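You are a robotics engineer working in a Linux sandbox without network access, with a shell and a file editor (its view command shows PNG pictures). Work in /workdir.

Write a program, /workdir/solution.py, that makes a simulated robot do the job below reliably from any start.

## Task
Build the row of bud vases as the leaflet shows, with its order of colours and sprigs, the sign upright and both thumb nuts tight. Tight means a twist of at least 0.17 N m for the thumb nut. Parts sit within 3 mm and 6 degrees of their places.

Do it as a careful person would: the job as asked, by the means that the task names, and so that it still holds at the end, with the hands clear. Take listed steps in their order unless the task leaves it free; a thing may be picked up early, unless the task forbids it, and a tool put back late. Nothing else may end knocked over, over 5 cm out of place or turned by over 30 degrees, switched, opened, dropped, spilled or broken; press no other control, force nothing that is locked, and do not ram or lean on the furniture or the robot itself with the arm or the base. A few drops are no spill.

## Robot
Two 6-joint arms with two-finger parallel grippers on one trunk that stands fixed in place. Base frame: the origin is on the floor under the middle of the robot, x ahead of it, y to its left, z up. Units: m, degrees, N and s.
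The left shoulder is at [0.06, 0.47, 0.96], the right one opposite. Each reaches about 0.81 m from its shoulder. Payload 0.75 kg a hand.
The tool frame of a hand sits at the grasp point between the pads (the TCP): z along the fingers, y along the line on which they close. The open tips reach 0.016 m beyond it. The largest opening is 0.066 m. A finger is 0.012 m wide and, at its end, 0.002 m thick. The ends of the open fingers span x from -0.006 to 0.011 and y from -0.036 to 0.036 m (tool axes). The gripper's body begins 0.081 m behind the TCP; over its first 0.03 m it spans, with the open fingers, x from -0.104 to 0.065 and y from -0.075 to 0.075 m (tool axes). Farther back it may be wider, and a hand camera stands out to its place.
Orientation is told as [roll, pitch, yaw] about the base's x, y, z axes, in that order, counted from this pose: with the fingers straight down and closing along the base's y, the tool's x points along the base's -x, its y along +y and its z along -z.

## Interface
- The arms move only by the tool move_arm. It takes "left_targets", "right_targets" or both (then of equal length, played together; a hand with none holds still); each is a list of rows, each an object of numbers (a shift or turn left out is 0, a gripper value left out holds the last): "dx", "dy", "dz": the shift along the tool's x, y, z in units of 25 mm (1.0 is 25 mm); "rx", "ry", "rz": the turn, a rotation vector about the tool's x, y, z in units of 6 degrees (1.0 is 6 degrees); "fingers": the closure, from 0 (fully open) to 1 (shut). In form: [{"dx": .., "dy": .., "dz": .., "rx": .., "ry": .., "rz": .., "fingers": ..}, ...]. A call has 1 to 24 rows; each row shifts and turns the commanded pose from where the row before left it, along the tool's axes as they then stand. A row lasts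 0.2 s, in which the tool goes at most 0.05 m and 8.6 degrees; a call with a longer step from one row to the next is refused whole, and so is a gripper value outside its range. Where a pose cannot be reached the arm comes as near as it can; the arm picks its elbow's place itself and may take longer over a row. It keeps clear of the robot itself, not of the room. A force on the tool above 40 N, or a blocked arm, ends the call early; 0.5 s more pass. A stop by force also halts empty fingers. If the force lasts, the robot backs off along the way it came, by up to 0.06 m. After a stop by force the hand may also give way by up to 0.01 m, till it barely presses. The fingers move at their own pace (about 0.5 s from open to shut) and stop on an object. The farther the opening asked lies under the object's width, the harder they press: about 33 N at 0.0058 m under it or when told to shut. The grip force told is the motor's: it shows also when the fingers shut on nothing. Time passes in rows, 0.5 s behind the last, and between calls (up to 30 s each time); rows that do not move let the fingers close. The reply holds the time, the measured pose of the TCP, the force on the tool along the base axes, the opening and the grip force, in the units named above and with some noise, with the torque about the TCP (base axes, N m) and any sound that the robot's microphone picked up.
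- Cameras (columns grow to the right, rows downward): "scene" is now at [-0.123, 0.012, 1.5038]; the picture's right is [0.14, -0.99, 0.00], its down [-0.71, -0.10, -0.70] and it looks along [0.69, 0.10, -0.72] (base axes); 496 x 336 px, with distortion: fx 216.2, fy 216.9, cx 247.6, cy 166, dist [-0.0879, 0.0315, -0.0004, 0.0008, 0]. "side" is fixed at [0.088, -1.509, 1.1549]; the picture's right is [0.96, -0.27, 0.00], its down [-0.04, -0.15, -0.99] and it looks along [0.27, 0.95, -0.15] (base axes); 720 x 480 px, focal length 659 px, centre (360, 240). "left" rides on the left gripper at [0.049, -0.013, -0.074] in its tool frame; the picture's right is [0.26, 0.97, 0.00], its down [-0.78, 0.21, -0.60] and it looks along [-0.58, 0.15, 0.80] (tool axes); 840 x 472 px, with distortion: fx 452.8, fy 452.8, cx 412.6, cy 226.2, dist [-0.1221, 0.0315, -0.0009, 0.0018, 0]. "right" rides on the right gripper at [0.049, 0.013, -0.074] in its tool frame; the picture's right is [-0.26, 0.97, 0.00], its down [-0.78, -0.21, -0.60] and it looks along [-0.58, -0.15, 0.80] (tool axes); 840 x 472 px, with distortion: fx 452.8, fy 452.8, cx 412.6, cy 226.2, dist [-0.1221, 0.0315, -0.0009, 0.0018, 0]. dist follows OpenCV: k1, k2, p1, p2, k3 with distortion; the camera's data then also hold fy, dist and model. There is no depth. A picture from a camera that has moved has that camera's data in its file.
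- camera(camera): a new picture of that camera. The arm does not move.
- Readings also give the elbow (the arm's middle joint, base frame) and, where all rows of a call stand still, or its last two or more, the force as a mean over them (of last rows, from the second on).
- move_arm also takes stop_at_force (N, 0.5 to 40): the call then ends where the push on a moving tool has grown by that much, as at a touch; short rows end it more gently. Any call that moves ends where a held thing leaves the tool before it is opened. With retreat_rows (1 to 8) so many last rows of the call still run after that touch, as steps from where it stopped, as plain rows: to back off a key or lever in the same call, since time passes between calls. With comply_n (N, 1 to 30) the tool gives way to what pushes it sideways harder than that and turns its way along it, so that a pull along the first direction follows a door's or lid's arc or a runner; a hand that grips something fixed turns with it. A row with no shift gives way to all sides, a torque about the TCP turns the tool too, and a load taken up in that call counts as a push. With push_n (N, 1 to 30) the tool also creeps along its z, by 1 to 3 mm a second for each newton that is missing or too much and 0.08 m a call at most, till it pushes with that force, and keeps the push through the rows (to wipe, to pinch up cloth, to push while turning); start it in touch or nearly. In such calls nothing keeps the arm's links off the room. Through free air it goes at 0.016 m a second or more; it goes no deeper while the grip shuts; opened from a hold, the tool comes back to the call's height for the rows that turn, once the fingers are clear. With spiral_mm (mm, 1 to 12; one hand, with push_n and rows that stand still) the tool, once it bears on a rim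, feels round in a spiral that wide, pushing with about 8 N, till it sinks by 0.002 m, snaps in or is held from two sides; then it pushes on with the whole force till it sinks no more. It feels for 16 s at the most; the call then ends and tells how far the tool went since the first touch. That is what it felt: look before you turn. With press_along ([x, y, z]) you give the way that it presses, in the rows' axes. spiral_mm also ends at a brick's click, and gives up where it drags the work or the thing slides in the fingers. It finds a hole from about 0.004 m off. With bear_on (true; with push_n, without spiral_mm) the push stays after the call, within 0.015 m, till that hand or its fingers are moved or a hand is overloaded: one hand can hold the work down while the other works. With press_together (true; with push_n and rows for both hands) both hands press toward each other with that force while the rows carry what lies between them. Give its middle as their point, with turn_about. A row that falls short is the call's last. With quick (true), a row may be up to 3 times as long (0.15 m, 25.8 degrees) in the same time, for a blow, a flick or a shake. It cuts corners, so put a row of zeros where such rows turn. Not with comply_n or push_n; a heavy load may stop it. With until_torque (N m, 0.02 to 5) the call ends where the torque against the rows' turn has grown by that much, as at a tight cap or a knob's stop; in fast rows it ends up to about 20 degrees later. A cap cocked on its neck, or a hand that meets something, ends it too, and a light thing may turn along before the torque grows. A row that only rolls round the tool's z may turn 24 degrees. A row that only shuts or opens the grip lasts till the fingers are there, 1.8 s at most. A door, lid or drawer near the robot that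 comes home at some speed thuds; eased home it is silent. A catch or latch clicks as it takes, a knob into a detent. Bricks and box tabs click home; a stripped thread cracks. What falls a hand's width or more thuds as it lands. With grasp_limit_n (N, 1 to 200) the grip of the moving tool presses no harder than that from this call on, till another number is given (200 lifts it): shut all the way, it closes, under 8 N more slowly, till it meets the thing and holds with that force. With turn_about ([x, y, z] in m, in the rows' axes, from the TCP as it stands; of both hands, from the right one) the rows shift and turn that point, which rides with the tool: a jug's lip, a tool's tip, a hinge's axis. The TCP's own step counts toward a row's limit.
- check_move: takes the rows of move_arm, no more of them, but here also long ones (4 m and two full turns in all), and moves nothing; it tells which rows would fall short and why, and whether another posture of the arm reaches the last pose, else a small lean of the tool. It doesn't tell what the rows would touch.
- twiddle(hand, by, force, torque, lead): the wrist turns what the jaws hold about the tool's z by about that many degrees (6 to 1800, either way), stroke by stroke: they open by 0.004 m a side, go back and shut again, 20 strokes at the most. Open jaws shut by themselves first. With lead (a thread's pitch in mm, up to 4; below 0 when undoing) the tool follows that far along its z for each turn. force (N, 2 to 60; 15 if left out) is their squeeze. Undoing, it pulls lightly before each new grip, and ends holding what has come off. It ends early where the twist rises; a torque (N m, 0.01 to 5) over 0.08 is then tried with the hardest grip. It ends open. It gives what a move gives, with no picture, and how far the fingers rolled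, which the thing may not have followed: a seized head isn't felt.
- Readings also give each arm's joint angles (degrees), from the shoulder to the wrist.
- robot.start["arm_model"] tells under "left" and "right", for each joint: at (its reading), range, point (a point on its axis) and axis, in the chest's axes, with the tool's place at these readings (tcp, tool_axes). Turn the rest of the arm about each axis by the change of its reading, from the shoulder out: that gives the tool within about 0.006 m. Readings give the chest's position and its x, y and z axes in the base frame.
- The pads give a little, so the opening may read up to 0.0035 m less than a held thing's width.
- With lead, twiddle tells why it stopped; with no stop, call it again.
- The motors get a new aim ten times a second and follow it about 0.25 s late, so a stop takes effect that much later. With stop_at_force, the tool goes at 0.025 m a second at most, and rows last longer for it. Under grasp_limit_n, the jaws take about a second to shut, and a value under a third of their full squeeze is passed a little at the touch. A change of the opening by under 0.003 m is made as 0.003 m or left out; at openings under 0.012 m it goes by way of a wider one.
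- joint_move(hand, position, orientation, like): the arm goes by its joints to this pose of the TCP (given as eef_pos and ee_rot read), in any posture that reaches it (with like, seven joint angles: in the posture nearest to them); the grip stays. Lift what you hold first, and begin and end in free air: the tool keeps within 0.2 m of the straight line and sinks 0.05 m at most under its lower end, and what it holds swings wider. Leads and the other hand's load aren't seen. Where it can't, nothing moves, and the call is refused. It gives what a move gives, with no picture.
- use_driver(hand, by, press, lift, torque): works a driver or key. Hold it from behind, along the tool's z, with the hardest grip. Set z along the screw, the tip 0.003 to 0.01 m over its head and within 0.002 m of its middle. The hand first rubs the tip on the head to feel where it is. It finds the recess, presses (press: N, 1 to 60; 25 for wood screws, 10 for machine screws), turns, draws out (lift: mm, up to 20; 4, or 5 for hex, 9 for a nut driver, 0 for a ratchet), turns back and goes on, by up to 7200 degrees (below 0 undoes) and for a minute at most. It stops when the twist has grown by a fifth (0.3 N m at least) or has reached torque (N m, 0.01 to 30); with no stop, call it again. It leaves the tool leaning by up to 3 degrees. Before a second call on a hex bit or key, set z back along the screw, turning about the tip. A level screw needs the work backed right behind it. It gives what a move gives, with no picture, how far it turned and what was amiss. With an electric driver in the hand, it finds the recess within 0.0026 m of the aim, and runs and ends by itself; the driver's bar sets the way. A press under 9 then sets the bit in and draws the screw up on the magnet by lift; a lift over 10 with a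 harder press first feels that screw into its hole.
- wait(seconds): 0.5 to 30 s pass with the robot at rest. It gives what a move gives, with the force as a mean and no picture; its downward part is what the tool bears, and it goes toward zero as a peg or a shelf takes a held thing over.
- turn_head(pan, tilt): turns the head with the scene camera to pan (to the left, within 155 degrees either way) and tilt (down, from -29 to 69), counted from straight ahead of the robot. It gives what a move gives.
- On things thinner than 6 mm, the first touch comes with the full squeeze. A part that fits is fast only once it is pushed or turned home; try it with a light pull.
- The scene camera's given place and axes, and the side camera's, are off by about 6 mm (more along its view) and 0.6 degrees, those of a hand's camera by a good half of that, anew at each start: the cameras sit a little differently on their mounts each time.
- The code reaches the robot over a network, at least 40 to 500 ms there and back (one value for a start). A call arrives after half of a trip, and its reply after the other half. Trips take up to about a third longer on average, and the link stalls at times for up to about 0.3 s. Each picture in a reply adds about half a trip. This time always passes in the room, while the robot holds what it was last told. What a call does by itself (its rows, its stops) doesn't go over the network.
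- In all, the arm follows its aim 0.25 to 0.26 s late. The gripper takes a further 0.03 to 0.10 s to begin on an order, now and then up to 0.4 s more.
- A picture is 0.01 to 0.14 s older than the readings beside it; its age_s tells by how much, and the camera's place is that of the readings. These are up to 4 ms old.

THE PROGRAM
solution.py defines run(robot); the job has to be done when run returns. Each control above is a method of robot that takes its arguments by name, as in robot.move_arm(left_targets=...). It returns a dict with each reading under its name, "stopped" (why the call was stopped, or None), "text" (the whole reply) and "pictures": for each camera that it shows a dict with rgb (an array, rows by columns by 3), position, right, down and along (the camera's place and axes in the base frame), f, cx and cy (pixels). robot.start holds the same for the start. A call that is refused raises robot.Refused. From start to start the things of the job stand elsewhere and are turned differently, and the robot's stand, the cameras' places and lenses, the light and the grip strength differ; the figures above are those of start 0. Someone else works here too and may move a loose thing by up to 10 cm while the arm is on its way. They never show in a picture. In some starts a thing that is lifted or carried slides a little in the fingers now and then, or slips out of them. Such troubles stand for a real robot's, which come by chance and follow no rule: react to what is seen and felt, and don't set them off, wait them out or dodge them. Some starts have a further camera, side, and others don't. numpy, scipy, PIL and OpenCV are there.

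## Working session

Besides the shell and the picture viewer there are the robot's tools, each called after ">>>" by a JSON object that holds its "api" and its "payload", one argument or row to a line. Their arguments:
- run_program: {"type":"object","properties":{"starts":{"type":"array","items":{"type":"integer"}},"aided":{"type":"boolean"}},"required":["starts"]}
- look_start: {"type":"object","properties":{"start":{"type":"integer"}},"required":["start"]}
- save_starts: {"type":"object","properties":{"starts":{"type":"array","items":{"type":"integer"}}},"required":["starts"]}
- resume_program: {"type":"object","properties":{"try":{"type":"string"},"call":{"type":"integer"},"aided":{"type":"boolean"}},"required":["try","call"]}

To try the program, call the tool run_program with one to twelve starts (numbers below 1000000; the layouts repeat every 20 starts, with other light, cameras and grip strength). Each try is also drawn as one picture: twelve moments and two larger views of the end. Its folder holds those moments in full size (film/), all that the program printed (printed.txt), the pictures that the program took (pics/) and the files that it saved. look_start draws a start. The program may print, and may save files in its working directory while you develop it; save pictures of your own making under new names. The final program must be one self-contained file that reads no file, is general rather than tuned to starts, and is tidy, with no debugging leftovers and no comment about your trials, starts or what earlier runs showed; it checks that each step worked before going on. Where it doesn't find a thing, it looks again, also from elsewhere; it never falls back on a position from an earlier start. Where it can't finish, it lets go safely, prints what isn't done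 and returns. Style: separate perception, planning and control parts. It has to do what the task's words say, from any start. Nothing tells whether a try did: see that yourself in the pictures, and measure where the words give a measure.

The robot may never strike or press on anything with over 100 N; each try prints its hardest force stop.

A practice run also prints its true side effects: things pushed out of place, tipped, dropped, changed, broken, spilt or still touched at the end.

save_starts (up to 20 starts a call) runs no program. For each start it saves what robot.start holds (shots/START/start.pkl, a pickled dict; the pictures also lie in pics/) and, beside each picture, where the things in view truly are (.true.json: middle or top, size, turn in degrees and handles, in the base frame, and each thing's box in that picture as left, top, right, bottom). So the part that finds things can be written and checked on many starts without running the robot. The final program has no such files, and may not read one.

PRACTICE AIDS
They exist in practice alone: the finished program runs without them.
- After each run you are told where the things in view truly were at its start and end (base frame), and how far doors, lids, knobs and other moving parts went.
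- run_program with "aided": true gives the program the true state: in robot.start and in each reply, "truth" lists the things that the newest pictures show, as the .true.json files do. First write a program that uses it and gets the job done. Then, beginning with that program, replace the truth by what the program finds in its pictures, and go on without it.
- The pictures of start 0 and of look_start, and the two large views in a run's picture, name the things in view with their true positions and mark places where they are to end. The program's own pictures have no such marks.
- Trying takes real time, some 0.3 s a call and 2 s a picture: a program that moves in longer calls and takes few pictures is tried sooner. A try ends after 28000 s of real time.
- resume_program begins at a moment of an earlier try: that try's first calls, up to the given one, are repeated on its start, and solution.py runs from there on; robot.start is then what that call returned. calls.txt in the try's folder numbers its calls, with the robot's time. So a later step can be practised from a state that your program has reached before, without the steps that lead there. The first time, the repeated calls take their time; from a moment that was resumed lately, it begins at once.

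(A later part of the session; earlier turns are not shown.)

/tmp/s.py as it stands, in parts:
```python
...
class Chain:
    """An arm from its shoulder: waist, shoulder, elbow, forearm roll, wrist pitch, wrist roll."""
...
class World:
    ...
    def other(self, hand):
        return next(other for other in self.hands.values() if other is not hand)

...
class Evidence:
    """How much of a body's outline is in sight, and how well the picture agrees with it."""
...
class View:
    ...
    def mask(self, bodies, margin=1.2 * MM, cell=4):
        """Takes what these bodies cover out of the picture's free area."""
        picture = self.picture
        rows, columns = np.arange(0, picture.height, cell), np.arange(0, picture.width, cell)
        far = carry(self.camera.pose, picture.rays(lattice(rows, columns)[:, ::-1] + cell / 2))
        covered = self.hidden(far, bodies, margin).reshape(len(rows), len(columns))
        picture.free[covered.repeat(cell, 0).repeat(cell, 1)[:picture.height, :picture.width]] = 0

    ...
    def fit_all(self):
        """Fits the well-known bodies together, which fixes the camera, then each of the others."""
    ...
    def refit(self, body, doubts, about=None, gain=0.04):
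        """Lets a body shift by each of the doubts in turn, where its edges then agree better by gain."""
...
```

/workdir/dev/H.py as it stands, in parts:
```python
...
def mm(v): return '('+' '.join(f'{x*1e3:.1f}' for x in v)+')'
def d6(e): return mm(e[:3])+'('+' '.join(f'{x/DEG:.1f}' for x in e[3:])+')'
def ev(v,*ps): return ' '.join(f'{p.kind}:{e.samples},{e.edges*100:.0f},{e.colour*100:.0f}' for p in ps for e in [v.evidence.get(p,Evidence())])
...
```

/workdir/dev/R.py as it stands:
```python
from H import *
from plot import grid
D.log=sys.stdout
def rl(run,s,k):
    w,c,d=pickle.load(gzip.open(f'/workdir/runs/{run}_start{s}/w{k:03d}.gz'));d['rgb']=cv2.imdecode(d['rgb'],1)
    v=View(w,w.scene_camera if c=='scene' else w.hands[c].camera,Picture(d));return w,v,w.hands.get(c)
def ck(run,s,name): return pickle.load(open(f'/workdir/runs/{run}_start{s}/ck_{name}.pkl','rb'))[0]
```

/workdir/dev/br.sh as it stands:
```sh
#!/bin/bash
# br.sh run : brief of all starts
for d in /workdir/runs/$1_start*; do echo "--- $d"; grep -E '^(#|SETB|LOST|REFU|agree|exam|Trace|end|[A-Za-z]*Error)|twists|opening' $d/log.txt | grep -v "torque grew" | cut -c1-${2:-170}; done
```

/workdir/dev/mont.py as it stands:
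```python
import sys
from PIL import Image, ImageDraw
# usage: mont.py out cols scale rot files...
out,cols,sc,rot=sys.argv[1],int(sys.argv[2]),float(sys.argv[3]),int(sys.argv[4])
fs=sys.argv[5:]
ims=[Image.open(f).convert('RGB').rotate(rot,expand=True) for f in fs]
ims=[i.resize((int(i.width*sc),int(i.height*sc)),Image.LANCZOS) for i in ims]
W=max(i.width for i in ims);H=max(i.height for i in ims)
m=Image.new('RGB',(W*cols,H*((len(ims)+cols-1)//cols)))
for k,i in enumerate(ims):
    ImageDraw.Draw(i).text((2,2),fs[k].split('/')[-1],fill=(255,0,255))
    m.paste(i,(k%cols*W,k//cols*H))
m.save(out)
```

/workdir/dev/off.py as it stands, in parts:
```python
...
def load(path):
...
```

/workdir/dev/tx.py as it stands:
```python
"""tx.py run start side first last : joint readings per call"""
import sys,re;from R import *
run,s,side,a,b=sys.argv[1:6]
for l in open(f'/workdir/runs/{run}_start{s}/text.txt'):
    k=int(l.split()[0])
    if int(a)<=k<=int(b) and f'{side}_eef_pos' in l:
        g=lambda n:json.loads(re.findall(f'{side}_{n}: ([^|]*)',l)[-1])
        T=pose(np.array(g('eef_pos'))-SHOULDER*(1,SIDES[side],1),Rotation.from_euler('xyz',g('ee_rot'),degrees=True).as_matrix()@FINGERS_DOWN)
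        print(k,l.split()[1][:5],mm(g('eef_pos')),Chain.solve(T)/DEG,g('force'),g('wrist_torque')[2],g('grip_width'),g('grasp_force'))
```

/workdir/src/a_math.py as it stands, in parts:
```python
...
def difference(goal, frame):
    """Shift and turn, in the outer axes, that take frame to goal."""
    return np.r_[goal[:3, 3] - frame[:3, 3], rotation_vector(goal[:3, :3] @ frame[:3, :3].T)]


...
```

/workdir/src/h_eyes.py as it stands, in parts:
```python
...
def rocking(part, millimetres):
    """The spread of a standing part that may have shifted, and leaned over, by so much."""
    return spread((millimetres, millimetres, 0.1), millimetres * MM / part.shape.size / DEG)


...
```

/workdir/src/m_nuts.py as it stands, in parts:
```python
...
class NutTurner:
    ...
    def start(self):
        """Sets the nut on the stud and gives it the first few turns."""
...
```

>>> {"api": "run_program", "payload": {
  "starts": [10,11,12,13,14,15,16,17,18]
}}

```text
start 10: the program ran to its end; ended at 1186 s after 452 calls; force stops 0; side effects: none; picture: runs/024_start10/film.png
truly, at the start (base frame, m): vase stand base middle [0.457, 0.022, 0.761], turned -90.0 degrees; square post middle [0.492, -0.243, 0.799], turned -90.0 degrees; square post middle [0.492, -0.323, 0.799], turned -90.0 degrees; red bud vase middle [0.582, 0.277, 0.796], turned -90.0 degrees; money plant sprig middle [0.656, -0.235, 0.835], turned -90.0 degrees; orange bud vase middle [0.497, 0.277, 0.796], turned -40.0 degrees; yellow silk flower middle [0.58, -0.23, 0.824], turned -90.0 degrees; white bud vase middle [0.582, 0.342, 0.796], turned 10.0 degrees; money plant sprig middle [0.656, -0.295, 0.835], turned -90.0 degrees; green bud vase middle [0.497, 0.407, 0.796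], turned 60.0 degrees; yellow silk flower middle [0.58, -0.29, 0.824], turned -90.0 degrees; blue bud vase middle [0.582, 0.407, 0.796], turned 110.0 degrees; money plant sprig middle [0.656, -0.355, 0.835], turned -90.0 degrees; purple bud vase middle [0.497, 0.342, 0.796], turned 160.0 degrees; yellow silk flower middle [0.58, -0.35, 0.824], turned -90.0 degrees; neck rail middle [0.587, 0.022, 0.768], turned -90.0 degrees
truly, at the end (base frame, m): vase stand base middle [0.457, 0.022, 0.761], turned -90.0 degrees; square post middle [0.469, 0.199, 0.805], turned 90.0 degrees; square post middle [0.47, -0.155, 0.805], turned -90.0 degrees; red bud vase middle [0.47, 0.157, 0.811], turned -133.0 degrees; money plant sprig middle [0.656, -0.235, 0.835], turned -90.0 degrees; orange bud vase middle [0.47, 0.104, 0.811], turned -56.0 degrees; yellow silk flower middle [0.58, -0.23, 0.824], turned -90.0 degrees; white bud vase middle [0.47, 0.05, 0.811], turned -37.0 degrees; money plant sprig middle [0.656, -0.295, 0.835], turned -90.0 degrees; green bud vase middle [0.469, -0.006, 0.811], turned 50.0 degrees; yellow silk flower middle [0.58, -0.29, 0.824], turned -90.0 degrees; blue bud vase middle [0.469, -0.059, 0.811], turned 1.0 degrees; money plant sprig middle [0.656, -0.355, 0.835], turned -90.0 degrees; purple bud vase middle [0.47, -0.114, 0.811], turned 49.0 degrees; yellow silk flower middle [0.58, -0.35, 0.824], turned -90.0 degrees; neck rail middle [0.471, 0.021, 0.843], turned -90.0 degrees
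start the left nut: the left arm was stopped: stopped in row 1 (left hand): the held thing left the tool; the commanded pose is now the measured one
start the left nut: there is no way to grip the nut
start the left nut: there is no way to grip the nut
start the left nut: there is no way to grip the nut
start the left nut: there is no way to grip the nut
start the left nut: there is no way to grip the nut
NOT DONE: start the left nut; start the right nut; tighten the right nut; tighten the left nut; place the money plant sprig; place the money plant sprig; place the money plant sprig; place the flower sprig; place the flower sprig; place the flower sprig; check the whole

start 11: the program ran to its end; ended at 1045 s after 474 calls; force stops 0; side effects: none; picture: runs/024_start11/film.png
truly, at the start (base frame, m): vase stand base middle [0.45, 0.024, 0.761], turned -90.0 degrees; square post middle [0.486, -0.241, 0.799], turned -90.0 degrees; square post middle [0.486, -0.321, 0.799], turned -90.0 degrees; red bud vase middle [0.575, 0.279, 0.796], turned -90.0 degrees; money plant sprig middle [0.65, -0.233, 0.835], turned -90.0 degrees; orange bud vase middle [0.49, 0.279, 0.796], turned -40.0 degrees; yellow silk flower middle [0.574, -0.228, 0.824], turned -90.0 degrees; white bud vase middle [0.575, 0.344, 0.796], turned 10.0 degrees; money plant sprig middle [0.65, -0.293, 0.835], turned -90.0 degrees; green bud vase middle [0.49, 0.409, 0.796], turned 60.0 degrees; yellow silk flower middle [0.574, -0.288, 0.824], turned -90.0 degrees; blue bud vase middle [0.575, 0.409, 0.796], turned 110.0 degrees; money plant sprig middle [0.65, -0.353, 0.835], turned -90.0 degrees; purple bud vase middle [0.49, 0.344, 0.796], turned 160.0 degrees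; yellow silk flower middle [0.574, -0.348, 0.824], turned -90.0 degrees; neck rail middle [0.58, 0.024, 0.768], turned -90.0 degrees
truly, at the end (base frame, m): vase stand base middle [0.45, 0.024, 0.761], turned -90.0 degrees; square post middle [0.462, 0.201, 0.805], turned 91.0 degrees; square post middle [0.463, -0.153, 0.805], turned -90.0 degrees; red bud vase middle [0.461, 0.159, 0.811], turned -131.0 degrees; money plant sprig middle [0.65, -0.233, 0.835], turned -90.0 degrees; orange bud vase middle [0.463, 0.105, 0.811], turned -67.0 degrees; yellow silk flower middle [0.574, -0.228, 0.824], turned -90.0 degrees; white bud vase middle [0.462, 0.051, 0.811], turned -48.0 degrees; money plant sprig middle [0.65, -0.293, 0.835], turned -90.0 degrees; green bud vase middle [0.462, -0.004, 0.811], turned 48.0 degrees; yellow silk flower middle [0.574, -0.288, 0.824], turned -90.0 degrees; blue bud vase middle [0.462, -0.058, 0.811], turned 5.0 degrees; money plant sprig middle [0.65, -0.353, 0.835], turned -90.0 degrees; purple bud vase middle [0.463, -0.111, 0.811], turned 160.0 degrees; yellow silk flower middle [0.574, -0.348, 0.824], turned -90.0 degrees; neck rail middle [0.563, 0.031, 0.768], turned -88.0 degrees
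place the rail: something holds the left hand up
place the rail: something holds the left hand up
place the rail: something holds the left hand up
place the rail: something holds the left hand up
place the rail: something holds the left hand up
place the rail: something holds the left hand up
NOT DONE: place the rail; start the left nut; start the right nut; tighten the right nut; tighten the left nut; place the money plant sprig; place the money plant sprig; place the money plant sprig; place the flower sprig; place the flower sprig; place the flower sprig; check the whole

start 12: the program ran to its end; ended at 935 s after 406 calls; force stops 0; side effects: none; picture: runs/024_start12/film.png
truly, at the start (base frame, m): vase stand base middle [0.448, 0.025, 0.761], turned -90.0 degrees; square post middle [0.483, -0.24, 0.799], turned -90.0 degrees; square post middle [0.483, -0.32, 0.799], turned -90.0 degrees; red bud vase middle [0.573, 0.28, 0.796], turned -90.0 degrees; money plant sprig middle [0.646, -0.233, 0.835], turned -90.0 degrees; orange bud vase middle [0.488, 0.28, 0.796], turned -40.0 degrees; yellow silk flower middle [0.571, -0.228, 0.824], turned -90.0 degrees; white bud vase middle [0.573, 0.345, 0.796], turned 10.0 degrees; money plant sprig middle [0.646, -0.293, 0.835], turned -90.0 degrees; green bud vase middle [0.488, 0.41, 0.796], turned 60.0 degrees; yellow silk flower middle [0.571, -0.288, 0.824], turned -90.0 degrees; blue bud vase middle [0.573, 0.41, 0.796], turned 110.0 degrees; money plant sprig middle [0.646, -0.353, 0.835], turned -90.0 degrees; purple bud vase middle [0.488, 0.345, 0.796], turned 160.0 degrees; yellow silk flower middle [0.571, -0.348, 0.824], turned -90.0 degrees; neck rail middle [0.578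, 0.025, 0.768], turned -90.0 degrees
truly, at the end (base frame, m): vase stand base middle [0.448, 0.024, 0.761], turned -90.0 degrees; square post middle [0.46, 0.202, 0.805], turned 90.0 degrees; square post middle [0.46, -0.152, 0.805], turned -90.0 degrees; red bud vase middle [0.46, 0.16, 0.811], turned -118.0 degrees; money plant sprig middle [0.647, -0.233, 0.835], turned -90.0 degrees; orange bud vase middle [0.46, 0.106, 0.811], turned -56.0 degrees; yellow silk flower middle [0.57, -0.228, 0.824], turned -90.0 degrees; white bud vase middle [0.46, 0.052, 0.811], turned -49.0 degrees; money plant sprig middle [0.647, -0.293, 0.835], turned -90.0 degrees; green bud vase middle [0.461, -0.002, 0.811], turned 46.0 degrees; yellow silk flower middle [0.571, -0.288, 0.824], turned -90.0 degrees; blue bud vase middle [0.459, -0.056, 0.811], turned -1.0 degrees; money plant sprig middle [0.647, -0.353, 0.835], turned -90.0 degrees; purple bud vase middle [0.46, -0.111, 0.811], turned 160.0 degrees; yellow silk flower middle [0.571, -0.348, 0.824], turned -90.0 degrees; neck rail middle [0.564, 0.03, 0.768], turned -89.0 degrees
place the rail: something holds the left hand up
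place the rail: something holds the left hand up
place the rail: something holds the left hand up
place the rail: something holds the left hand up
place the rail: something holds the left hand up
place the rail: something holds the left hand up
NOT DONE: place the rail; start the left nut; start the right nut; tighten the right nut; tighten the left nut; place the money plant sprig; place the money plant sprig; place the money plant sprig; place the flower sprig; place the flower sprig; place the flower sprig; check the whole

start 13: the program ran to its end; ended at 1035 s after 462 calls; force stops 0; side effects: none; picture: runs/024_start13/film.png
truly, at the start (base frame, m): vase stand base middle [0.457, 0.022, 0.761], turned -90.0 degrees; square post middle [0.492, -0.243, 0.799], turned -90.0 degrees; square post middle [0.492, -0.323, 0.799], turned -90.0 degrees; red bud vase middle [0.582, 0.277, 0.796], turned -90.0 degrees; money plant sprig middle [0.656, -0.235, 0.835], turned -90.0 degrees; orange bud vase middle [0.497, 0.277, 0.796], turned -40.0 degrees; yellow silk flower middle [0.58, -0.23, 0.824], turned -90.0 degrees; white bud vase middle [0.582, 0.342, 0.796], turned 10.0 degrees; money plant sprig middle [0.656, -0.295, 0.835], turned -90.0 degrees; green bud vase middle [0.497, 0.407, 0.796], turned 60.0 degrees; yellow silk flower middle [0.58, -0.29, 0.824], turned -90.0 degrees; blue bud vase middle [0.582, 0.407, 0.796], turned 110.0 degrees; money plant sprig middle [0.656, -0.355, 0.835], turned -90.0 degrees; purple bud vase middle [0.497, 0.342, 0.796], turned 160.0 degrees; yellow silk flower middle [0.58, -0.35, 0.824], turned -90.0 degrees; neck rail middle [0.587, 0.022, 0.768], turned -90.0 degrees
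truly, at the end (base frame, m): vase stand base middle [0.457, 0.022, 0.761], turned -90.0 degrees; square post middle [0.469, 0.199, 0.805], turned 90.0 degrees; square post middle [0.469, -0.155, 0.805], turned -90.0 degrees; red bud vase middle [0.468, 0.157, 0.811], turned -133.0 degrees; money plant sprig middle [0.656, -0.235, 0.835], turned -90.0 degrees; orange bud vase middle [0.469, 0.104, 0.811], turned -57.0 degrees; yellow silk flower middle [0.58, -0.23, 0.824], turned -90.0 degrees; white bud vase middle [0.469, 0.049, 0.811], turned -49.0 degrees; money plant sprig middle [0.656, -0.295, 0.835], turned -90.0 degrees; green bud vase middle [0.469, -0.004, 0.811], turned 46.0 degrees; yellow silk flower middle [0.58, -0.29, 0.824], turned -90.0 degrees; blue bud vase middle [0.469, -0.059, 0.811], turned 81.0 degrees; money plant sprig middle [0.656, -0.355, 0.835], turned -90.0 degrees; purple bud vase middle [0.469, -0.114, 0.811], turned -172.0 degrees; yellow silk flower middle [0.58, -0.35, 0.824], turned -90.0 degrees; neck rail middle [0.468, 0.021, 0.843], turned -90.0 degrees
start the left nut: not seen where expected: nut
start the left nut: there is no way to grip the nut
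start the left nut: there is no way to grip the nut
start the left nut: there is no way to grip the nut
start the left nut: there is no way to grip the nut
start the left nut: there is no way to grip the nut
NOT DONE: start the left nut; start the right nut; tighten the right nut; tighten the left nut; place the money plant sprig; place the money plant sprig; place the money plant sprig; place the flower sprig; place the flower sprig; place the flower sprig; check the whole

start 14: the program ran to its end; ended at 2395 s after 980 calls; force stops 0; side effects: none; picture: runs/024_start14/film.png
truly, at the start (base frame, m): vase stand base middle [0.457, 0.022, 0.761], turned -90.0 degrees; square post middle [0.492, -0.243, 0.799], turned -90.0 degrees; square post middle [0.492, -0.323, 0.799], turned -90.0 degrees; red bud vase middle [0.582, 0.277, 0.796], turned -90.0 degrees; money plant sprig middle [0.656, -0.235, 0.835], turned -90.0 degrees; orange bud vase middle [0.497, 0.277, 0.796], turned -40.0 degrees; yellow silk flower middle [0.58, -0.231, 0.824], turned -90.0 degrees; white bud vase middle [0.582, 0.342, 0.796], turned 10.0 degrees; money plant sprig middle [0.656, -0.295, 0.835], turned -90.0 degrees; green bud vase middle [0.497, 0.407, 0.796], turned 60.0 degrees; yellow silk flower middle [0.58, -0.291, 0.824], turned -90.0 degrees; blue bud vase middle [0.582, 0.407, 0.796], turned 110.0 degrees; money plant sprig middle [0.656, -0.355, 0.835], turned -90.0 degrees; purple bud vase middle [0.497, 0.342, 0.796], turned 160.0 degrees; yellow silk flower middle [0.58, -0.351, 0.824], turned -90.0 degrees; neck rail middle [0.587, 0.022, 0.768], turned -90.0 degrees
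truly, at the end (base frame, m): vase stand base middle [0.456, 0.022, 0.761], turned -90.0 degrees; square post middle [0.468, 0.199, 0.805], turned 88.0 degrees; square post middle [0.468, -0.156, 0.805], turned -91.0 degrees; red bud vase middle [0.469, 0.156, 0.811], turned -134.0 degrees; money plant sprig middle [0.465, -0.059, 0.856], turned -168.0 degrees; orange bud vase middle [0.469, 0.102, 0.811], turned -56.0 degrees; yellow silk flower middle [0.47, -0.112, 0.845], turned -159.0 degrees; white bud vase middle [0.467, 0.048, 0.811], turned -36.0 degrees; money plant sprig middle [0.466, 0.05, 0.856], turned 153.0 degrees; green bud vase middle [0.468, -0.006, 0.811], turned 46.0 degrees; yellow silk flower middle [0.47, -0.008, 0.845], turned 161.0 degrees; blue bud vase middle [0.468, -0.059, 0.811], turned -5.0 degrees; money plant sprig middle [0.469, 0.149, 0.856], turned -133.0 degrees; purple bud vase middle [0.468, -0.114, 0.811], turned 45.0 degrees; yellow silk flower middle [0.471, 0.099, 0.845], turned -167.0 degrees; neck rail middle [0.469, 0.02, 0.843], turned -90.0 degrees
place the sign: the sign did not stay in its place
nut tightened to 0.34 N m
nut tightened to 0.31 N m
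place the money plant sprig: not seen where expected: money plant sprig
place the money plant sprig: something holds the left hand up
place the flower sprig: not seen where expected: flower sprig
done

start 15: the program ran to its end; ended at 1102 s after 460 calls; force stops 1, the hardest at 40 N; side effects: none; picture: runs/024_start15/film.png
truly, at the start (base frame, m): vase stand base middle [0.457, 0.022, 0.761], turned -90.0 degrees; square post middle [0.492, -0.243, 0.799], turned -90.0 degrees; square post middle [0.492, -0.323, 0.799], turned -90.0 degrees; red bud vase middle [0.582, 0.277, 0.796], turned -90.0 degrees; money plant sprig middle [0.656, -0.235, 0.835], turned -90.0 degrees; orange bud vase middle [0.497, 0.277, 0.796], turned -40.0 degrees; yellow silk flower middle [0.58, -0.23, 0.824], turned -90.0 degrees; white bud vase middle [0.582, 0.342, 0.796], turned 10.0 degrees; money plant sprig middle [0.656, -0.295, 0.835], turned -90.0 degrees; green bud vase middle [0.497, 0.407, 0.796], turned 60.0 degrees; yellow silk flower middle [0.58, -0.29, 0.824], turned -90.0 degrees; blue bud vase middle [0.582, 0.407, 0.796], turned 110.0 degrees; money plant sprig middle [0.656, -0.355, 0.835], turned -90.0 degrees; purple bud vase middle [0.497, 0.342, 0.796], turned 160.0 degrees; yellow silk flower middle [0.58, -0.35, 0.824], turned -90.0 degrees; neck rail middle [0.587, 0.022, 0.768], turned -90.0 degrees
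truly, at the end (base frame, m): vase stand base middle [0.458, 0.022, 0.761], turned -90.0 degrees; square post middle [0.47, 0.199, 0.805], turned 90.0 degrees; square post middle [0.47, -0.155, 0.805], turned -90.0 degrees; red bud vase middle [0.47, 0.156, 0.811], turned -119.0 degrees; money plant sprig middle [0.656, -0.235, 0.835], turned -90.0 degrees; orange bud vase middle [0.47, 0.103, 0.811], turned -61.0 degrees; yellow silk flower middle [0.58, -0.23, 0.824], turned -90.0 degrees; white bud vase middle [0.469, 0.048, 0.811], turned -49.0 degrees; money plant sprig middle [0.656, -0.295, 0.835], turned -90.0 degrees; green bud vase middle [0.47, -0.006, 0.811], turned 46.0 degrees; yellow silk flower middle [0.58, -0.29, 0.824], turned -90.0 degrees; blue bud vase middle [0.469, -0.059, 0.811], turned 2.0 degrees; money plant sprig middle [0.656, -0.355, 0.835], turned -90.0 degrees; purple bud vase middle [0.47, -0.113, 0.811], turned 41.0 degrees; yellow silk flower middle [0.58, -0.35, 0.824], turned -90.0 degrees; neck rail middle [0.587, 0.022, 0.768], turned -90.0 degrees
place the sign: something holds the left hand up
place the sign: something holds the left hand up
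place the sign: something holds the left hand up
place the sign: something holds the left hand up
place the sign: something holds the left hand up
place the sign: something holds the left hand up
NOT DONE: place the sign; place the rail; start the left nut; start the right nut; tighten the right nut; tighten the left nut; place the money plant sprig; place the money plant sprig; place the money plant sprig; place the flower sprig; place the flower sprig; place the flower sprig; check the whole

start 16: the program ran to its end; ended at 1079 s after 439 calls; force stops 0; side effects: none; picture: runs/024_start16/film.png
truly, at the start (base frame, m): vase stand base middle [0.449, 0.017, 0.761], turned -91.0 degrees; square post middle [0.481, -0.248, 0.799], turned -91.0 degrees; square post middle [0.479, -0.328, 0.799], turned -91.0 degrees; red bud vase middle [0.578, 0.27, 0.796], turned -91.0 degrees; money plant sprig middle [0.644, -0.243, 0.835], turned -91.0 degrees; orange bud vase middle [0.493, 0.272, 0.796], turned -41.0 degrees; yellow silk flower middle [0.568, -0.237, 0.824], turned -91.0 degrees; white bud vase middle [0.579, 0.335, 0.796], turned 9.0 degrees; money plant sprig middle [0.643, -0.303, 0.835], turned -91.0 degrees; green bud vase middle [0.495, 0.401, 0.796], turned 59.0 degrees; yellow silk flower middle [0.568, -0.297, 0.824], turned -91.0 degrees; blue bud vase middle [0.579, 0.4, 0.796], turned 109.0 degrees; money plant sprig middle [0.643, -0.363, 0.835], turned -91.0 degrees; purple bud vase middle [0.494, 0.336, 0.796], turned 159.0 degrees; yellow silk flower middle [0.567, -0.357, 0.824], turned -91.0 degrees; neck rail middle [0.579, 0.015, 0.768], turned -91.0 degrees
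truly, at the end (base frame, m): vase stand base middle [0.449, 0.017, 0.761], turned -91.0 degrees; square post middle [0.464, 0.193, 0.805], turned 90.0 degrees; square post middle [0.459, -0.16, 0.805], turned -91.0 degrees; red bud vase middle [0.463, 0.151, 0.811], turned -133.0 degrees; money plant sprig middle [0.644, -0.243, 0.835], turned -91.0 degrees; orange bud vase middle [0.462, 0.097, 0.811], turned -57.0 degrees; yellow silk flower middle [0.568, -0.237, 0.824], turned -91.0 degrees; white bud vase middle [0.461, 0.043, 0.811], turned -51.0 degrees; money plant sprig middle [0.644, -0.303, 0.835], turned -91.0 degrees; green bud vase middle [0.46, -0.011, 0.811], turned 47.0 degrees; yellow silk flower middle [0.568, -0.297, 0.824], turned -91.0 degrees; blue bud vase middle [0.459, -0.065, 0.811], turned 81.0 degrees; money plant sprig middle [0.643, -0.363, 0.835], turned -91.0 degrees; purple bud vase middle [0.459, -0.119, 0.811], turned -174.0 degrees; yellow silk flower middle [0.567, -0.357, 0.824], turned -91.0 degrees; neck rail middle [0.461, 0.017, 0.843], turned -91.0 degrees
start the left nut: the right arm was stopped: stopped in row 5 (right hand): the held thing left the tool; the commanded pose is now the measured one
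start the left nut: there is no way to grip the nut
start the left nut: there is no way to grip the nut
start the left nut: there is no way to grip the nut
start the left nut: there is no way to grip the nut
start the left nut: there is no way to grip the nut
NOT DONE: start the left nut; start the right nut; tighten the right nut; tighten the left nut; place the money plant sprig; place the money plant sprig; place the money plant sprig; place the flower sprig; place the flower sprig; place the flower sprig; check the whole

start 17: the program ran to its end; ended at 2153 s after 864 calls; force stops 0; side effects: none; picture: runs/024_start17/film.png
truly, at the start (base frame, m): vase stand base middle [0.441, 0.018, 0.761], turned -89.0 degrees; square post middle [0.48, -0.246, 0.799], turned -89.0 degrees; square post middle [0.481, -0.326, 0.799], turned -89.0 degrees; red bud vase middle [0.562, 0.275, 0.796], turned -89.0 degrees; money plant sprig middle [0.643, -0.236, 0.835], turned -89.0 degrees; orange bud vase middle [0.477, 0.274, 0.796], turned -39.0 degrees; yellow silk flower middle [0.567, -0.233, 0.824], turned -89.0 degrees; white bud vase middle [0.561, 0.34, 0.796], turned 11.0 degrees; money plant sprig middle [0.644, -0.296, 0.835], turned -89.0 degrees; green bud vase middle [0.475, 0.404, 0.796], turned 61.0 degrees; yellow silk flower middle [0.568, -0.293, 0.824], turned -89.0 degrees; blue bud vase middle [0.56, 0.405, 0.796], turned 111.0 degrees; money plant sprig middle [0.645, -0.356, 0.835], turned -89.0 degrees; purple bud vase middle [0.476, 0.339, 0.796], turned 161.0 degrees; yellow silk flower middle [0.569, -0.353, 0.824], turned -89.0 degrees; neck rail middle [0.571, 0.02, 0.768], turned -89.0 degrees
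truly, at the end (base frame, m): vase stand base middle [0.442, 0.018, 0.761], turned -89.0 degrees; square post middle [0.451, 0.195, 0.805], turned 88.0 degrees; square post middle [0.456, -0.159, 0.805], turned -92.0 degrees; red bud vase middle [0.452, 0.154, 0.811], turned -105.0 degrees; money plant sprig middle [0.644, -0.236, 0.835], turned -89.0 degrees; orange bud vase middle [0.453, 0.099, 0.811], turned -62.0 degrees; yellow silk flower middle [0.567, -0.232, 0.824], turned -89.0 degrees; white bud vase middle [0.453, 0.045, 0.811], turned -22.0 degrees; money plant sprig middle [0.64, 0.09, 0.758], turned -94.0 degrees; green bud vase middle [0.453, -0.009, 0.811], turned -35.0 degrees; yellow silk flower middle [0.568, -0.292, 0.824], turned -89.0 degrees; blue bud vase middle [0.454, -0.063, 0.811], turned 6.0 degrees; money plant sprig middle [0.449, 0.146, 0.856], turned -129.0 degrees; purple bud vase middle [0.455, -0.117, 0.811], turned 159.0 degrees; yellow silk flower middle [0.569, -0.352, 0.824], turned -89.0 degrees; neck rail middle [0.453, 0.018, 0.843], turned -90.0 degrees
place the rail: something holds the left hand up
nut tightened to 0.33 N m
nut tightened to 0.33 N m
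place the money plant sprig: not seen where expected: money plant sprig
place the money plant sprig: there is no way to grip the money plant sprig
place the money plant sprig: there is no way to grip the money plant sprig
place the money plant sprig: there is no way to grip the money plant sprig
place the money plant sprig: there is no way to grip the money plant sprig
place the money plant sprig: there is no way to grip the money plant sprig
NOT DONE: place the money plant sprig; place the money plant sprig; place the flower sprig; place the flower sprig; place the flower sprig; check the whole

start 18: the program ran to its end; ended at 2183 s after 855 calls; force stops 0; side effects: none; picture: runs/024_start18/film.png
truly, at the start (base frame, m): vase stand base middle [0.457, 0.022, 0.761], turned -90.0 degrees; square post middle [0.492, -0.243, 0.799], turned -90.0 degrees; square post middle [0.492, -0.323, 0.799], turned -90.0 degrees; red bud vase middle [0.582, 0.277, 0.796], turned -90.0 degrees; money plant sprig middle [0.656, -0.235, 0.835], turned -90.0 degrees; orange bud vase middle [0.497, 0.277, 0.796], turned -40.0 degrees; yellow silk flower middle [0.58, -0.231, 0.824], turned -90.0 degrees; white bud vase middle [0.582, 0.342, 0.796], turned 10.0 degrees; money plant sprig middle [0.656, -0.295, 0.835], turned -90.0 degrees; green bud vase middle [0.497, 0.407, 0.796], turned 60.0 degrees; yellow silk flower middle [0.58, -0.291, 0.824], turned -90.0 degrees; blue bud vase middle [0.582, 0.407, 0.796], turned 110.0 degrees; money plant sprig middle [0.656, -0.355, 0.835], turned -90.0 degrees; purple bud vase middle [0.497, 0.342, 0.796], turned 160.0 degrees; yellow silk flower middle [0.58, -0.351, 0.824], turned -90.0 degrees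; neck rail middle [0.587, 0.022, 0.768], turned -90.0 degrees
truly, at the end (base frame, m): vase stand base middle [0.458, 0.021, 0.761], turned -90.0 degrees; square post middle [0.47, 0.198, 0.805], turned 87.0 degrees; square post middle [0.469, -0.156, 0.805], turned -92.0 degrees; red bud vase middle [0.47, 0.156, 0.811], turned -134.0 degrees; money plant sprig middle [0.468, -0.063, 0.856], turned -157.0 degrees; orange bud vase middle [0.471, 0.102, 0.811], turned -63.0 degrees; yellow silk flower middle [0.472, -0.114, 0.845], turned -160.0 degrees; white bud vase middle [0.47, 0.049, 0.811], turned -38.0 degrees; money plant sprig middle [0.467, 0.046, 0.856], turned -99.0 degrees; green bud vase middle [0.469, -0.005, 0.811], turned 46.0 degrees; yellow silk flower middle [0.471, -0.007, 0.845], turned -170.0 degrees; blue bud vase middle [0.469, -0.059, 0.811], turned -2.0 degrees; money plant sprig middle [0.467, 0.149, 0.856], turned -140.0 degrees; purple bud vase middle [0.469, -0.114, 0.811], turned 42.0 degrees; yellow silk flower middle [0.472, 0.1, 0.845], turned -180.0 degrees; neck rail middle [0.47, 0.02, 0.843], turned -90.0 degrees
nut tightened to 0.34 N m
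nut tightened to 0.34 N m
done
```

```bash
cd /workdir; dev/br.sh 023 130
```

```text
--- /workdir/runs/023_start*grep: /workdir/runs/023_start*/log.txt: No such file or directory
```

```bash
cd /workdir; mv dev/snap/023 dev/snap/024; for s in 10 13 16; do echo "--- $s"; awk '/^== s11 /{f=1} f' runs/024_start$s/log.txt | grep -v '^   at' | sed 's/Evidence(samples=//g; s/\(0\.[0-9][0-9]\)[0-9]\{6,\}/\1/g; s/  */ /g' | awk '/^ v[0-9]/{printf "%s ",$1; next} {print}' | awk '/no way/{exit} {print}' | cut -c1-170; done
```

```text
--- 10
== s11 call 312 t 741.5
nut right tilt 0 (419.4 -250.4 745.6)
v93 v94 v95  hold 0.022 (0.3 -0.4 -0.0)(0.1 0.2 -0.2) nut:92,82,48 tray:6,86,50
v96  hold 0.0218 (0.3 -0.4 -0.1)(0.2 0.2 -0.2) nut:91,81,38 tray:10,88,50
v97  hold 0.0218 (0.3 -0.4 -0.1)(0.2 0.1 -0.2) nut:91,84,58 tray:45,80,87
v98  hold 0.0218 (0.4 -0.4 -0.2)(0.3 0.1 -0.2) nut:91,82,65 tray:39,83,50
 in (-0.7 0.9)
v99  released (-0.7 -0.7 -0.1)(0.0 -0.1 0.0) nut:109,79,98
nut left tilt 0 (334.2 -1.0 739.3)
v100 v101 v102  hold 0.0232 (0.3 0.1 0.4)(0.0 -0.1 -0.0) nut:89,73,70 post:0,0,50
v103 TRACK tray (539.9 19.2 745.7)(0.0 0.0 -0.2) 0.46
TRACK base (-78.7 0.3 0.0)(0.0 0.0 -0.1) 0.41
 hold 0.024 (1.5 0.0 14.6)(-0.1 -0.6 0.0) nut:112,55,28 post:0,0,50
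SLID (-0.0 -1.7 24.0)
#350 move_arm stopped in row 1 (left hand): the held thing left the tool; the commanded pose is now the measured one {}
SETBACK start the left nut the left arm was stopped: stopped in row 1 (left hand): the held thing left the tool; the commanded pose is now the measured one 350
== x350 call 350 t 839.7
v104 v105 v106 v107 v108 examined nut (337.4 -0.9 737.3)(0.0 -0.3 29.8) [78, edges=0.83, colour=0.76), 78, edges=0.83, colour=0.70)]
nut None tilt None (337.4 -0.9 737.3)
--- 13
== s11 call 334 t 662.0
nut right tilt 0 (414.1 -246.2 749.3)
v96 v97 v98  hold 0.0226 (-1.8 -0.2 -0.6)(-0.1 -0.5 0.3) nut:90,81,46 tray:18,86,97
v99  hold 0.0226 (-1.9 -0.3 -0.5)(-0.0 -0.4 0.3) nut:90,82,42 tray:20,88,50
v100  hold 0.0226 (-1.9 -0.3 -0.5)(-0.0 -0.5 0.3) nut:90,82,60 tray:52,86,94
v101  hold 0.0226 (-1.8 -0.3 -0.5)(0.0 -0.5 0.3) nut:90,83,62 tray:47,86,50
 in (-1.2 1.0)
v102  released (-1.5 -0.9 -0.5)(0.1 -0.2 0.0) nut:101,83,99
nut left tilt 0 (325.3 2.6 742.6)
v103 v104 LOST [('nut', 155, edges=0.18, colour=0.15))]
SETBACK start the left nut not seen where expected: nut 363
== x363 call 363 t 737.5
v105 v106 v107 v108 v109 examined nut (333.9 75.4 740.2)(-0.4 -0.6 0.4) [80, edges=0.83, colour=0.66), 79, edges=0.85, colour=0.85)]
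nut None tilt None (333.9 75.4 740.2)
--- 16
== s11 call 336 t 769.0
nut right tilt 0 (406.2 -248.7 748.6)
v92 v93 v94  hold 0.0224 (0.4 0.1 0.7)(-0.2 0.1 0.0) nut:84,80,47 tray:17,86,98
v95  hold 0.0224 (0.4 0.1 0.7)(-0.2 0.2 0.0) nut:86,81,43 tray:21,88,50
#350 move_arm stopped in row 5 (right hand): the held thing left the tool; the commanded pose is now the measured one {}
SETBACK start the left nut the right arm was stopped: stopped in row 5 (right hand): the held thing left the tool; the commanded pose is now the measured one 350
== x350 call 350 t 805.1
v96 v97 v98 v99 v100 examined nut (426.7 -284.5 767.2)(1.0 178.6 0.2) [68, edges=0.79, colour=0.76), 67, edges=0.83, colour=0.71)]
nut None tilt None (426.7 -284.5 767.2)
```

```bash
cd /workdir; cat > dev/sg.sh <<'E'
#!/bin/bash
# sg.sh run start from-pattern nlines : condensed log
awk "/$3/{f=1} f" /workdir/runs/$1_start$2/log.txt | grep -v '^   at' | sed 's/Evidence(samples=//g; s/\(0\.[0-9][0-9]\)[0-9]\{6,\}/\1/g; s/  */ /g; s/; the commanded pose is now the measured one//' | awk '/^ v[0-9]/{printf "%s%s ",$1,$2; next} {print}' | head -$4 | cut -c1-190
E
chmod +x dev/sg.sh; dev/sg.sh 024 11 '^== s12 ' 5; dev/sg.sh 024 15 '^== s13 ' 14; cd dev; python3 tx.py 024 11 left $(( $(grep -m1 '^== x' ../runs/024_start11/log.txt | awk '{print $4}') - 6 )) $(grep -m1 '^== x' ../runs/024_start11/log.txt | awk '{print $4}');  python3 tx.py 024 15 left $(( $(grep -m1 '^== x' ../runs/024_start15/log.txt | awk '{print $4}') - 8 )) $(grep -m1 '^== x' ../runs/024_start15/log.txt | awk '{print $4}')
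```

```text
== s12 call 332 t 651.9
rail left tilt 50 (580.3 24.3 762.4)
v89#338 v90#340 SETBACK place the rail something holds the left hand up 342
== x342 call 342 t 679.7
v91#349 v92#354 v93#356 v94#358 v95#360 examined rail (580.3 24.2 762.2)(-0.0 -0.1 0.2) [442, edges=0.74, colour=0.86), 553, edges=0.79, colour=0.83)]
== s13 call 243 t 529.7
sign left tilt 0 (403.4 340.6 748.6)
v76#248 v77#252 SETBACK place the sign something holds the left hand up 254
== x254 call 254 t 558.0
v78#260 v79#265 v80#267 v81#269 v82#272 examined sign (405.7 341.1 748.9)(0.4 -2.4 0.1) [114, edges=0.79, colour=0.65), 108, edges=0.80, colour=0.90)]
sign left tilt 0 (405.7 341.1 748.9)
v83#275 v84#279 v85#284  hold 0.0047 (0.3 -0.2 0.8)(-0.2 0.4 -0.5) sign:68,82,63 base:26,89,50
v86#286  hold 0.0047 (2.0 -0.4 -1.3)(-0.5 8.0 -1.3) sign:66,86,75 base:26,88,50
v87#289  hold 0.0047 (1.0 -0.4 -1.5)(-0.6 10.5 -1.6) sign:71,77,56 base:119,77,30
v88#292  hold 0.0047 (0.6 0.0 0.8)(-0.9 1.7 -0.9) sign:71,81,73 base:442,75,41
 wiggle (6.8 2.2)
 wiggle (4.8 2.4)
 wiggle (4.3 1.8)
 wiggle (3.9 2.2)
336 move_ (575.4 67.6 912.2) [-26.35  53.57  44.78 -46.91  64.59  78.79] [-12.6, 6.0, 0.8] -0.06 0.0537 0.0
337 move_ (576.5 66.4 806.8) [-26.36  62.59  47.81 -52.35  56.75  90.17] [-15.1, 7.9, 3.5] -0.07 0.0537 0.0
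339 move_ (572.6 28.9 779.8) [-29.81  70.37  37.37 -50.84  55.62  85.61] [-18.5, 11.0, 5.2] -0.11 0.0537 0.1
341 move_ (573.0 28.7 779.6) [-29.83  70.42  37.3  -50.83  55.49  85.65] [-8.7, 4.2, 3.3] -0.11 0.0537 0.0
342 move_ (573.0 28.6 779.5) [-29.84  70.45  37.25 -50.82  55.49  85.63] [-8.3, 5.0, 2.8] -0.13 0.0537 0.0
246 move_ (420.6 306.5 910.0) [-23.99   8.11 109.93  -0.99  53.37  67.37] [8.2, -3.7, -2.6] 0.09 0.0404 0.1
247 move_ (401.5 337.5 835.8) [-21.4   13.39 119.27   0.54  42.09  71.36] [1.5, 0.2, 3.6] -0.05 0.0404 0.0
249 move_ (401.8 337.2 835.7) [-21.45  13.42 119.26   0.61  41.98  71.15] [-1.9, 0.4, -0.4] 0.03 0.0135 0.0
250 move_ (404.0 338.3 800.9) [-21.23  18.54 120.25   0.89  35.81  71.01] [1.5, -0.7, 3.9] -0.08 0.0135 0.0
251 move_ (411.0 338.3 793.0) [-21.    20.2  119.69   1.48  33.76  70.65] [-7.1, 5.4, 14.7] 0.02 0.0134 0.1
253 move_ (411.2 338.1 792.8) [-21.02  20.26 119.64   1.46  33.75  70.75] [-1.3, 2.0, 16.9] 0.06 0.0137 0.5
254 move_ (411.5 338.0 792.7) [-21.    20.23 119.74   1.41  33.45  70.8 ] [1.7, 0.9, 17.9] -0.08 0.0135 0.1
```

```bash
cd /workdir/dev; grep -E '^(339|341) ' ../runs/024_start11/text.txt | cut -c1-300; cat > u8.py <<'E'
from R import *
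st=pickle.load(open('/workdir/shots/0/start.pkl','rb'));print([j['range'] for j in st['arm_model']['left']['joints']])
def moves(run,s):
    f=open(f'/workdir/runs/{run}_start{s}/moves.pkl','rb');M=[]
    while 1:
        try: M.append(pickle.load(f))
        except EOFError: return M
for s,a,b in ((11,337,342),(15,250,254)):
  for m in moves('024',s):
    if a<=m['call']<=b: print(m['call'],mm(Chain(m['q']).tool[:3,3]-Chain(m['path'][-1]).tool[:3,3]),(m['q']-m['path'][-1])/DEG,m['c']/DEG)
E
python3 u8.py; python3 mont.py m.png 2 0.9 0 ../runs/024_start11/v089.jpg ../runs/024_start11/v090.jpg ../runs/024_start15/v076.jpg ../runs/024_start15/v077.jpg
```

```text
339 move_arm clock: 677.0 | left_eef_pos: [0.5726, 0.0289, 0.7798] | left_ee_rot: [2.7, -48.0, -92.8] | left_force: [-18.5, 11.0, 5.2] | left_wrist_torque: [-0.1, 0.03, -0.11] | left_grip_width: 0.0537 | left_grasp_force: 0.1 | left_joint angles: [29.8, 70.4, 0.0, 37.3, 50.8, 55.7, -85.6] | left_elb
341 move_arm clock: 678.6 | left_eef_pos: [0.573, 0.0287, 0.7796] | left_ee_rot: [2.9, -48.0, -92.9] | left_force: [-8.7, 4.2, 3.3] | left_wrist_torque: [0.01, 0.05, -0.11] | left_grip_width: 0.0537 | left_grasp_force: 0.0 | left_joint angles: [29.8, 70.5, 0.0, 37.2, 50.8, 55.5, -85.6] | left_elbow:Traceback (most recent call last):
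  File "/workdir/dev/u8.py", line 2, in <module>
    st=pickle.load(open('/workdir/shots/0/start.pkl','rb'));print([j['range'] for j in st['arm_model']['left']['joints']])
                                                                                       ~~~~~~~~~~~~~~~~~~~~~~~^^^^^^^^^^
KeyError: 'joints'
```

View /workdir/dev/m.png

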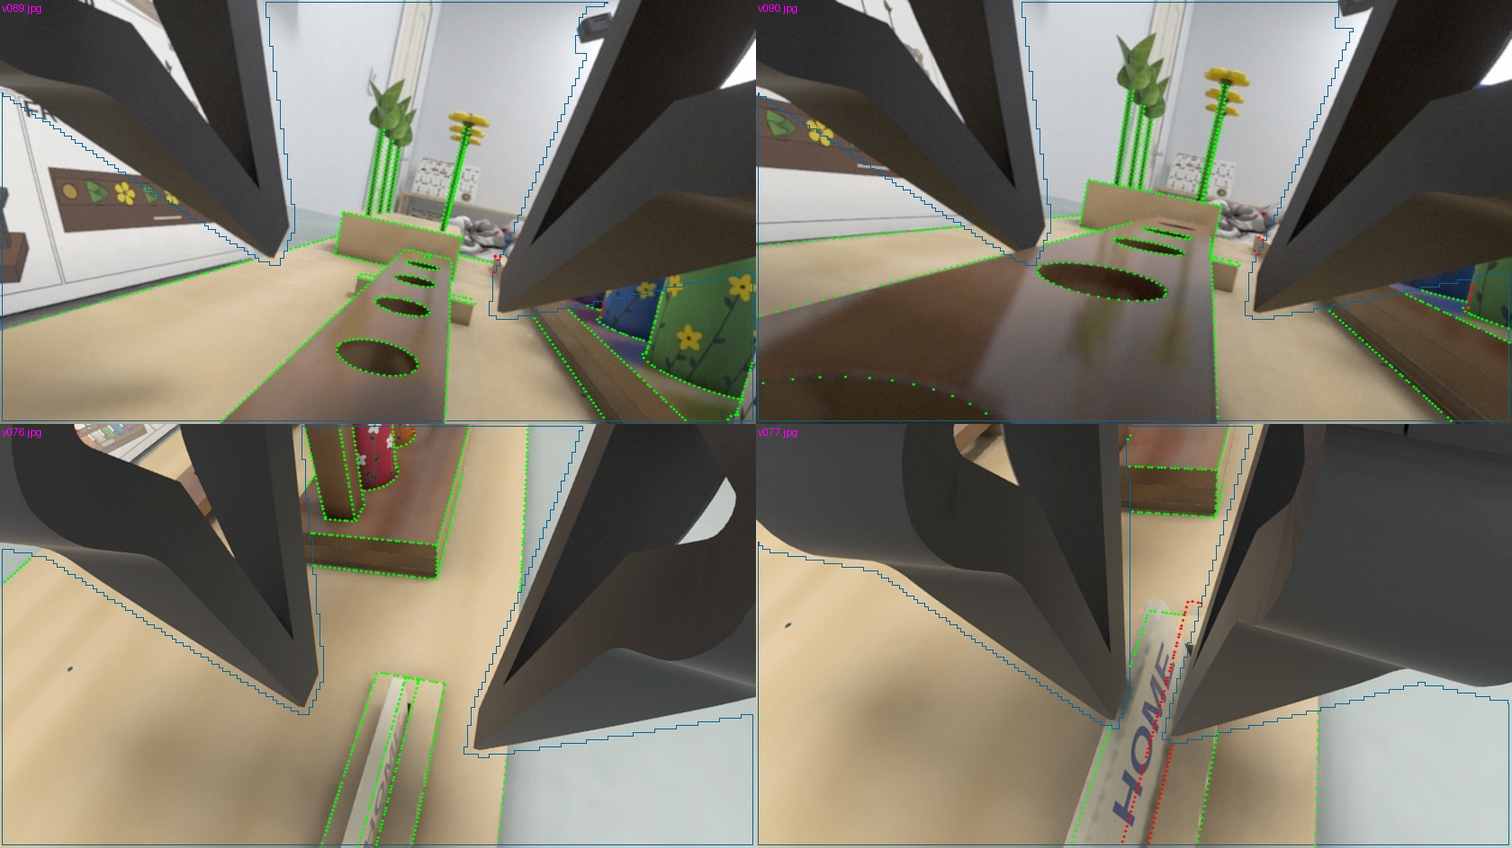

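```bash
cd /workdir/dev; cat >> R.py <<'E'
def moves(run,s):
    f=open(f'/workdir/runs/{run}_start{s}/moves.pkl','rb');M=[]
    while 1:
        try: M.append(pickle.load(f))
        except EOFError: return M
def seen(run,s,k):
    w,v,h=rl(run,s,k);v.mask(h.fingers.values());v.mask(w.other(h).solids,3*MM);v.fit_all();return w,v,h
E
cat > mo.py <<'E'
"""mo.py run start first last : misses of moves"""
from R import *
for m in moves(*sys.argv[1:3]):
    if int(sys.argv[3])<=m['call']<=int(sys.argv[4]): print(m['call'],m['side'][0],'step',mm(Chain(m['path'][-1]).tool[:3,3]-Chain(m['q0']).tool[:3,3]),'miss',mm(Chain(m['q']).tool[:3,3]-Chain(m['path'][-1]).tool[:3,3]),(m['q']-m['path'][-1])/DEG,'lead',(m['c']-m['path'][-1])/DEG)
E
python3 -c "
import pickle
st=pickle.load(open('/workdir/shots/0/start.pkl','rb'));print(str(st['arm_model']['left'])[:500])"; python3 mo.py 024 11 337 342; python3 mo.py 024 11 362 368;echo; python3 mo.py 024 15 247 254; python3 - <<'E'
from R import *
w,v,h=seen('024',15,76);print(d6(difference(w.sign.local,np.eye(4))),ev(v,w.sign))
v.refit(w.sign,(rocking(w.sign,2),rocking(w.sign,5)),gain=.12);print(d6(difference(w.sign.local,np.eye(4))),ev(v,w.sign))
E
grep -h "^rail" ../runs/024_start*/log.txt | uniq -c | cut -c1-40 | tr '\n' ';'
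```

```text
{'at': [53.34, 23.55, 0.0, 67.24, 0.02, 90.5, 53.02], 'range': [[-175.0, 175.0], [-104.0, 70.0], [0.0, 0.0], [2.0, 178.0], [-175.0, 175.0], [-105.0, 126.0], [-175.0, 175.0]], 'point': [[0.06, 0.47, -0.0481], [0.06, 0.47, 0.0], [0.06, 0.47, 0.0], [0.1642, 0.33, 0.2512], [0.2836, 0.1696, 0.2485], [0.3433, 0.0894, 0.2471], [0.3418, 0.0913, 0.1424]], 'axis': [[0.0, 0.0, -1.0], [0.8022, 0.5971, 0.0], [0.0, 0.0, 0.0], [0.8022, 0.5971, 0.0], [-0.597, 0.8021, 0.0138], [0.8022, 0.5971, -0.0004], [0.0138,
337 l step (164.8 51.6 -48.7) miss (2.1 2.3 0.1) [ 0.3   0.35 -0.76  0.31  0.56 -0.51] lead [ 0.29 -0.43 -1.43 -0.37  0.15  0.16]
339 l step (-1.5 -40.2 -32.7) miss (-1.9 3.5 4.8) [ 0.19 -2.06  3.23 -0.51 -0.53  1.24] lead [-0.35 -0.56 -1.26 -0.21  0.1  -0.26]
341 l step (2.5 -2.6 -5.2) miss (-1.5 3.3 4.6) [ 0.17 -2.01  3.18 -0.49 -0.67  1.29] lead [-0.34 -0.47 -1.35 -0.21  0.2  -0.36]
342 l step (1.5 -3.3 -4.6) miss (-1.5 3.2 4.5) [ 0.16 -1.98  3.13 -0.48 -0.66  1.27] lead [-0.37 -0.48 -1.3  -0.12  0.16 -0.4 ]
362 l step (96.6 20.9 -110.5) miss (-1.0 1.7 0.1) [ 0.13 -0.59  1.28 -0.62 -0.43  0.96] lead [-0.02  0.26 -1.84 -0.28  0.02 -0.06]
364 l step (1.5 -39.3 -32.9) miss (-4.3 3.4 -0.4) [ 0.08 -1.92  3.9  -0.74 -0.85  1.6 ] lead [-0.58  0.21 -1.77  0.02  0.06 -0.62]
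366 l step (5.0 -2.8 -0.1) miss (-4.4 3.2 -0.3) [ 0.05 -1.95  3.94 -0.75 -0.91  1.63] lead [-0.33  0.32 -1.94  0.14  0.16 -0.73]
367 l step (4.4 -3.2 0.3) miss (-5.3 0.2 -0.4) [-0.27 -1.87  3.79 -0.68 -1.26  1.47] lead [-0.59  0.28 -1.81  0.11  0.1  -0.62]
368 l step (0.1 38.1 32.3) miss (-7.0 2.2 0.7) [-0.16 -2.04  3.94 -0.86 -1.27  1.73] lead [-0.03 -1.43 -1.08 -0.07  0.32 -0.27]

247 l step (-48.1 415.9 -57.9) miss (0.5 -0.2 -0.3) [ 0.04  0.03  0.04 -0.08 -0.27  0.12] lead [-0.27 -0.24 -0.12  0.01 -0.04 -0.21]
250 l step (1.9 0.2 -34.5) miss (-0.2 0.5 -0.2) [ 0.12 -0.07  0.2  -0.16 -0.26  0.2 ] lead [ 0.32 -0.26 -0.07  0.03 -0.07 -0.21]
251 l step (1.4 -0.5 -14.7) miss (5.4 0.3 6.8) [ 0.27 -0.85 -0.39  0.26  0.16 -0.03] lead [-0.28 -0.26 -0.96 -0.02 -0.03 -0.21]
253 l step (-5.3 0.8 -7.0) miss (5.4 0.1 6.6) [ 0.28 -0.79 -0.45  0.13  0.24  0.11] lead [-0.34 -0.14 -0.01 -0.16  0.01  0.17]
254 l step (-5.4 -0.1 -6.6) miss (5.7 -0.0 6.5) [ 0.3  -0.82 -0.35  0.08 -0.06  0.16] lead [-0.37  0.03  0.05 -0.27 -0.02 -0.17]
(-1.4 -0.4 -0.1)(0.0 -5.0 -0.3) sign:99,74,91
(-1.4 -0.4 -0.1)(0.0 -5.0 -0.3) sign:99,74,91
      1 rail left tilt 45 (590.3 19.5 75;      1 rail left tilt 50 (580.3 24.3 76;      1 rail left tilt 50 (580.3 24.2 76;      1 rail left tilt 45 (574.8 25.6 76;      1 rail left tilt 45 (570.3 26.9 76;      1 rail left tilt 35 (564.6 30.1 76;      1 rail left tilt 35 (563.6 30.4 76;      1 rail left tilt 50 (579.2 22.3 76;      1 rail left tilt 50 (578.8 22.6 76;      1 rail left tilt 45 (573.3 25.7 76;      1 rail left tilt 45 (570.5 25.4 76;      1 rail left tilt 45 (568.6 26.8 76;      1 rail left tilt 40 (566.6 27.4 76;      1 rail left tilt 35 (582.1 25.4 76;      1 rail left tilt 40 (590.0 20.7 76;      1 rail left tilt 40 (579.1 19.7 76;      1 rail left tilt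 45 (565.6 21.9 76;      1 rail left tilt 45 (565.5 21.9 76;      1 rail left tilt 45 (586.5 16.3 76;
```

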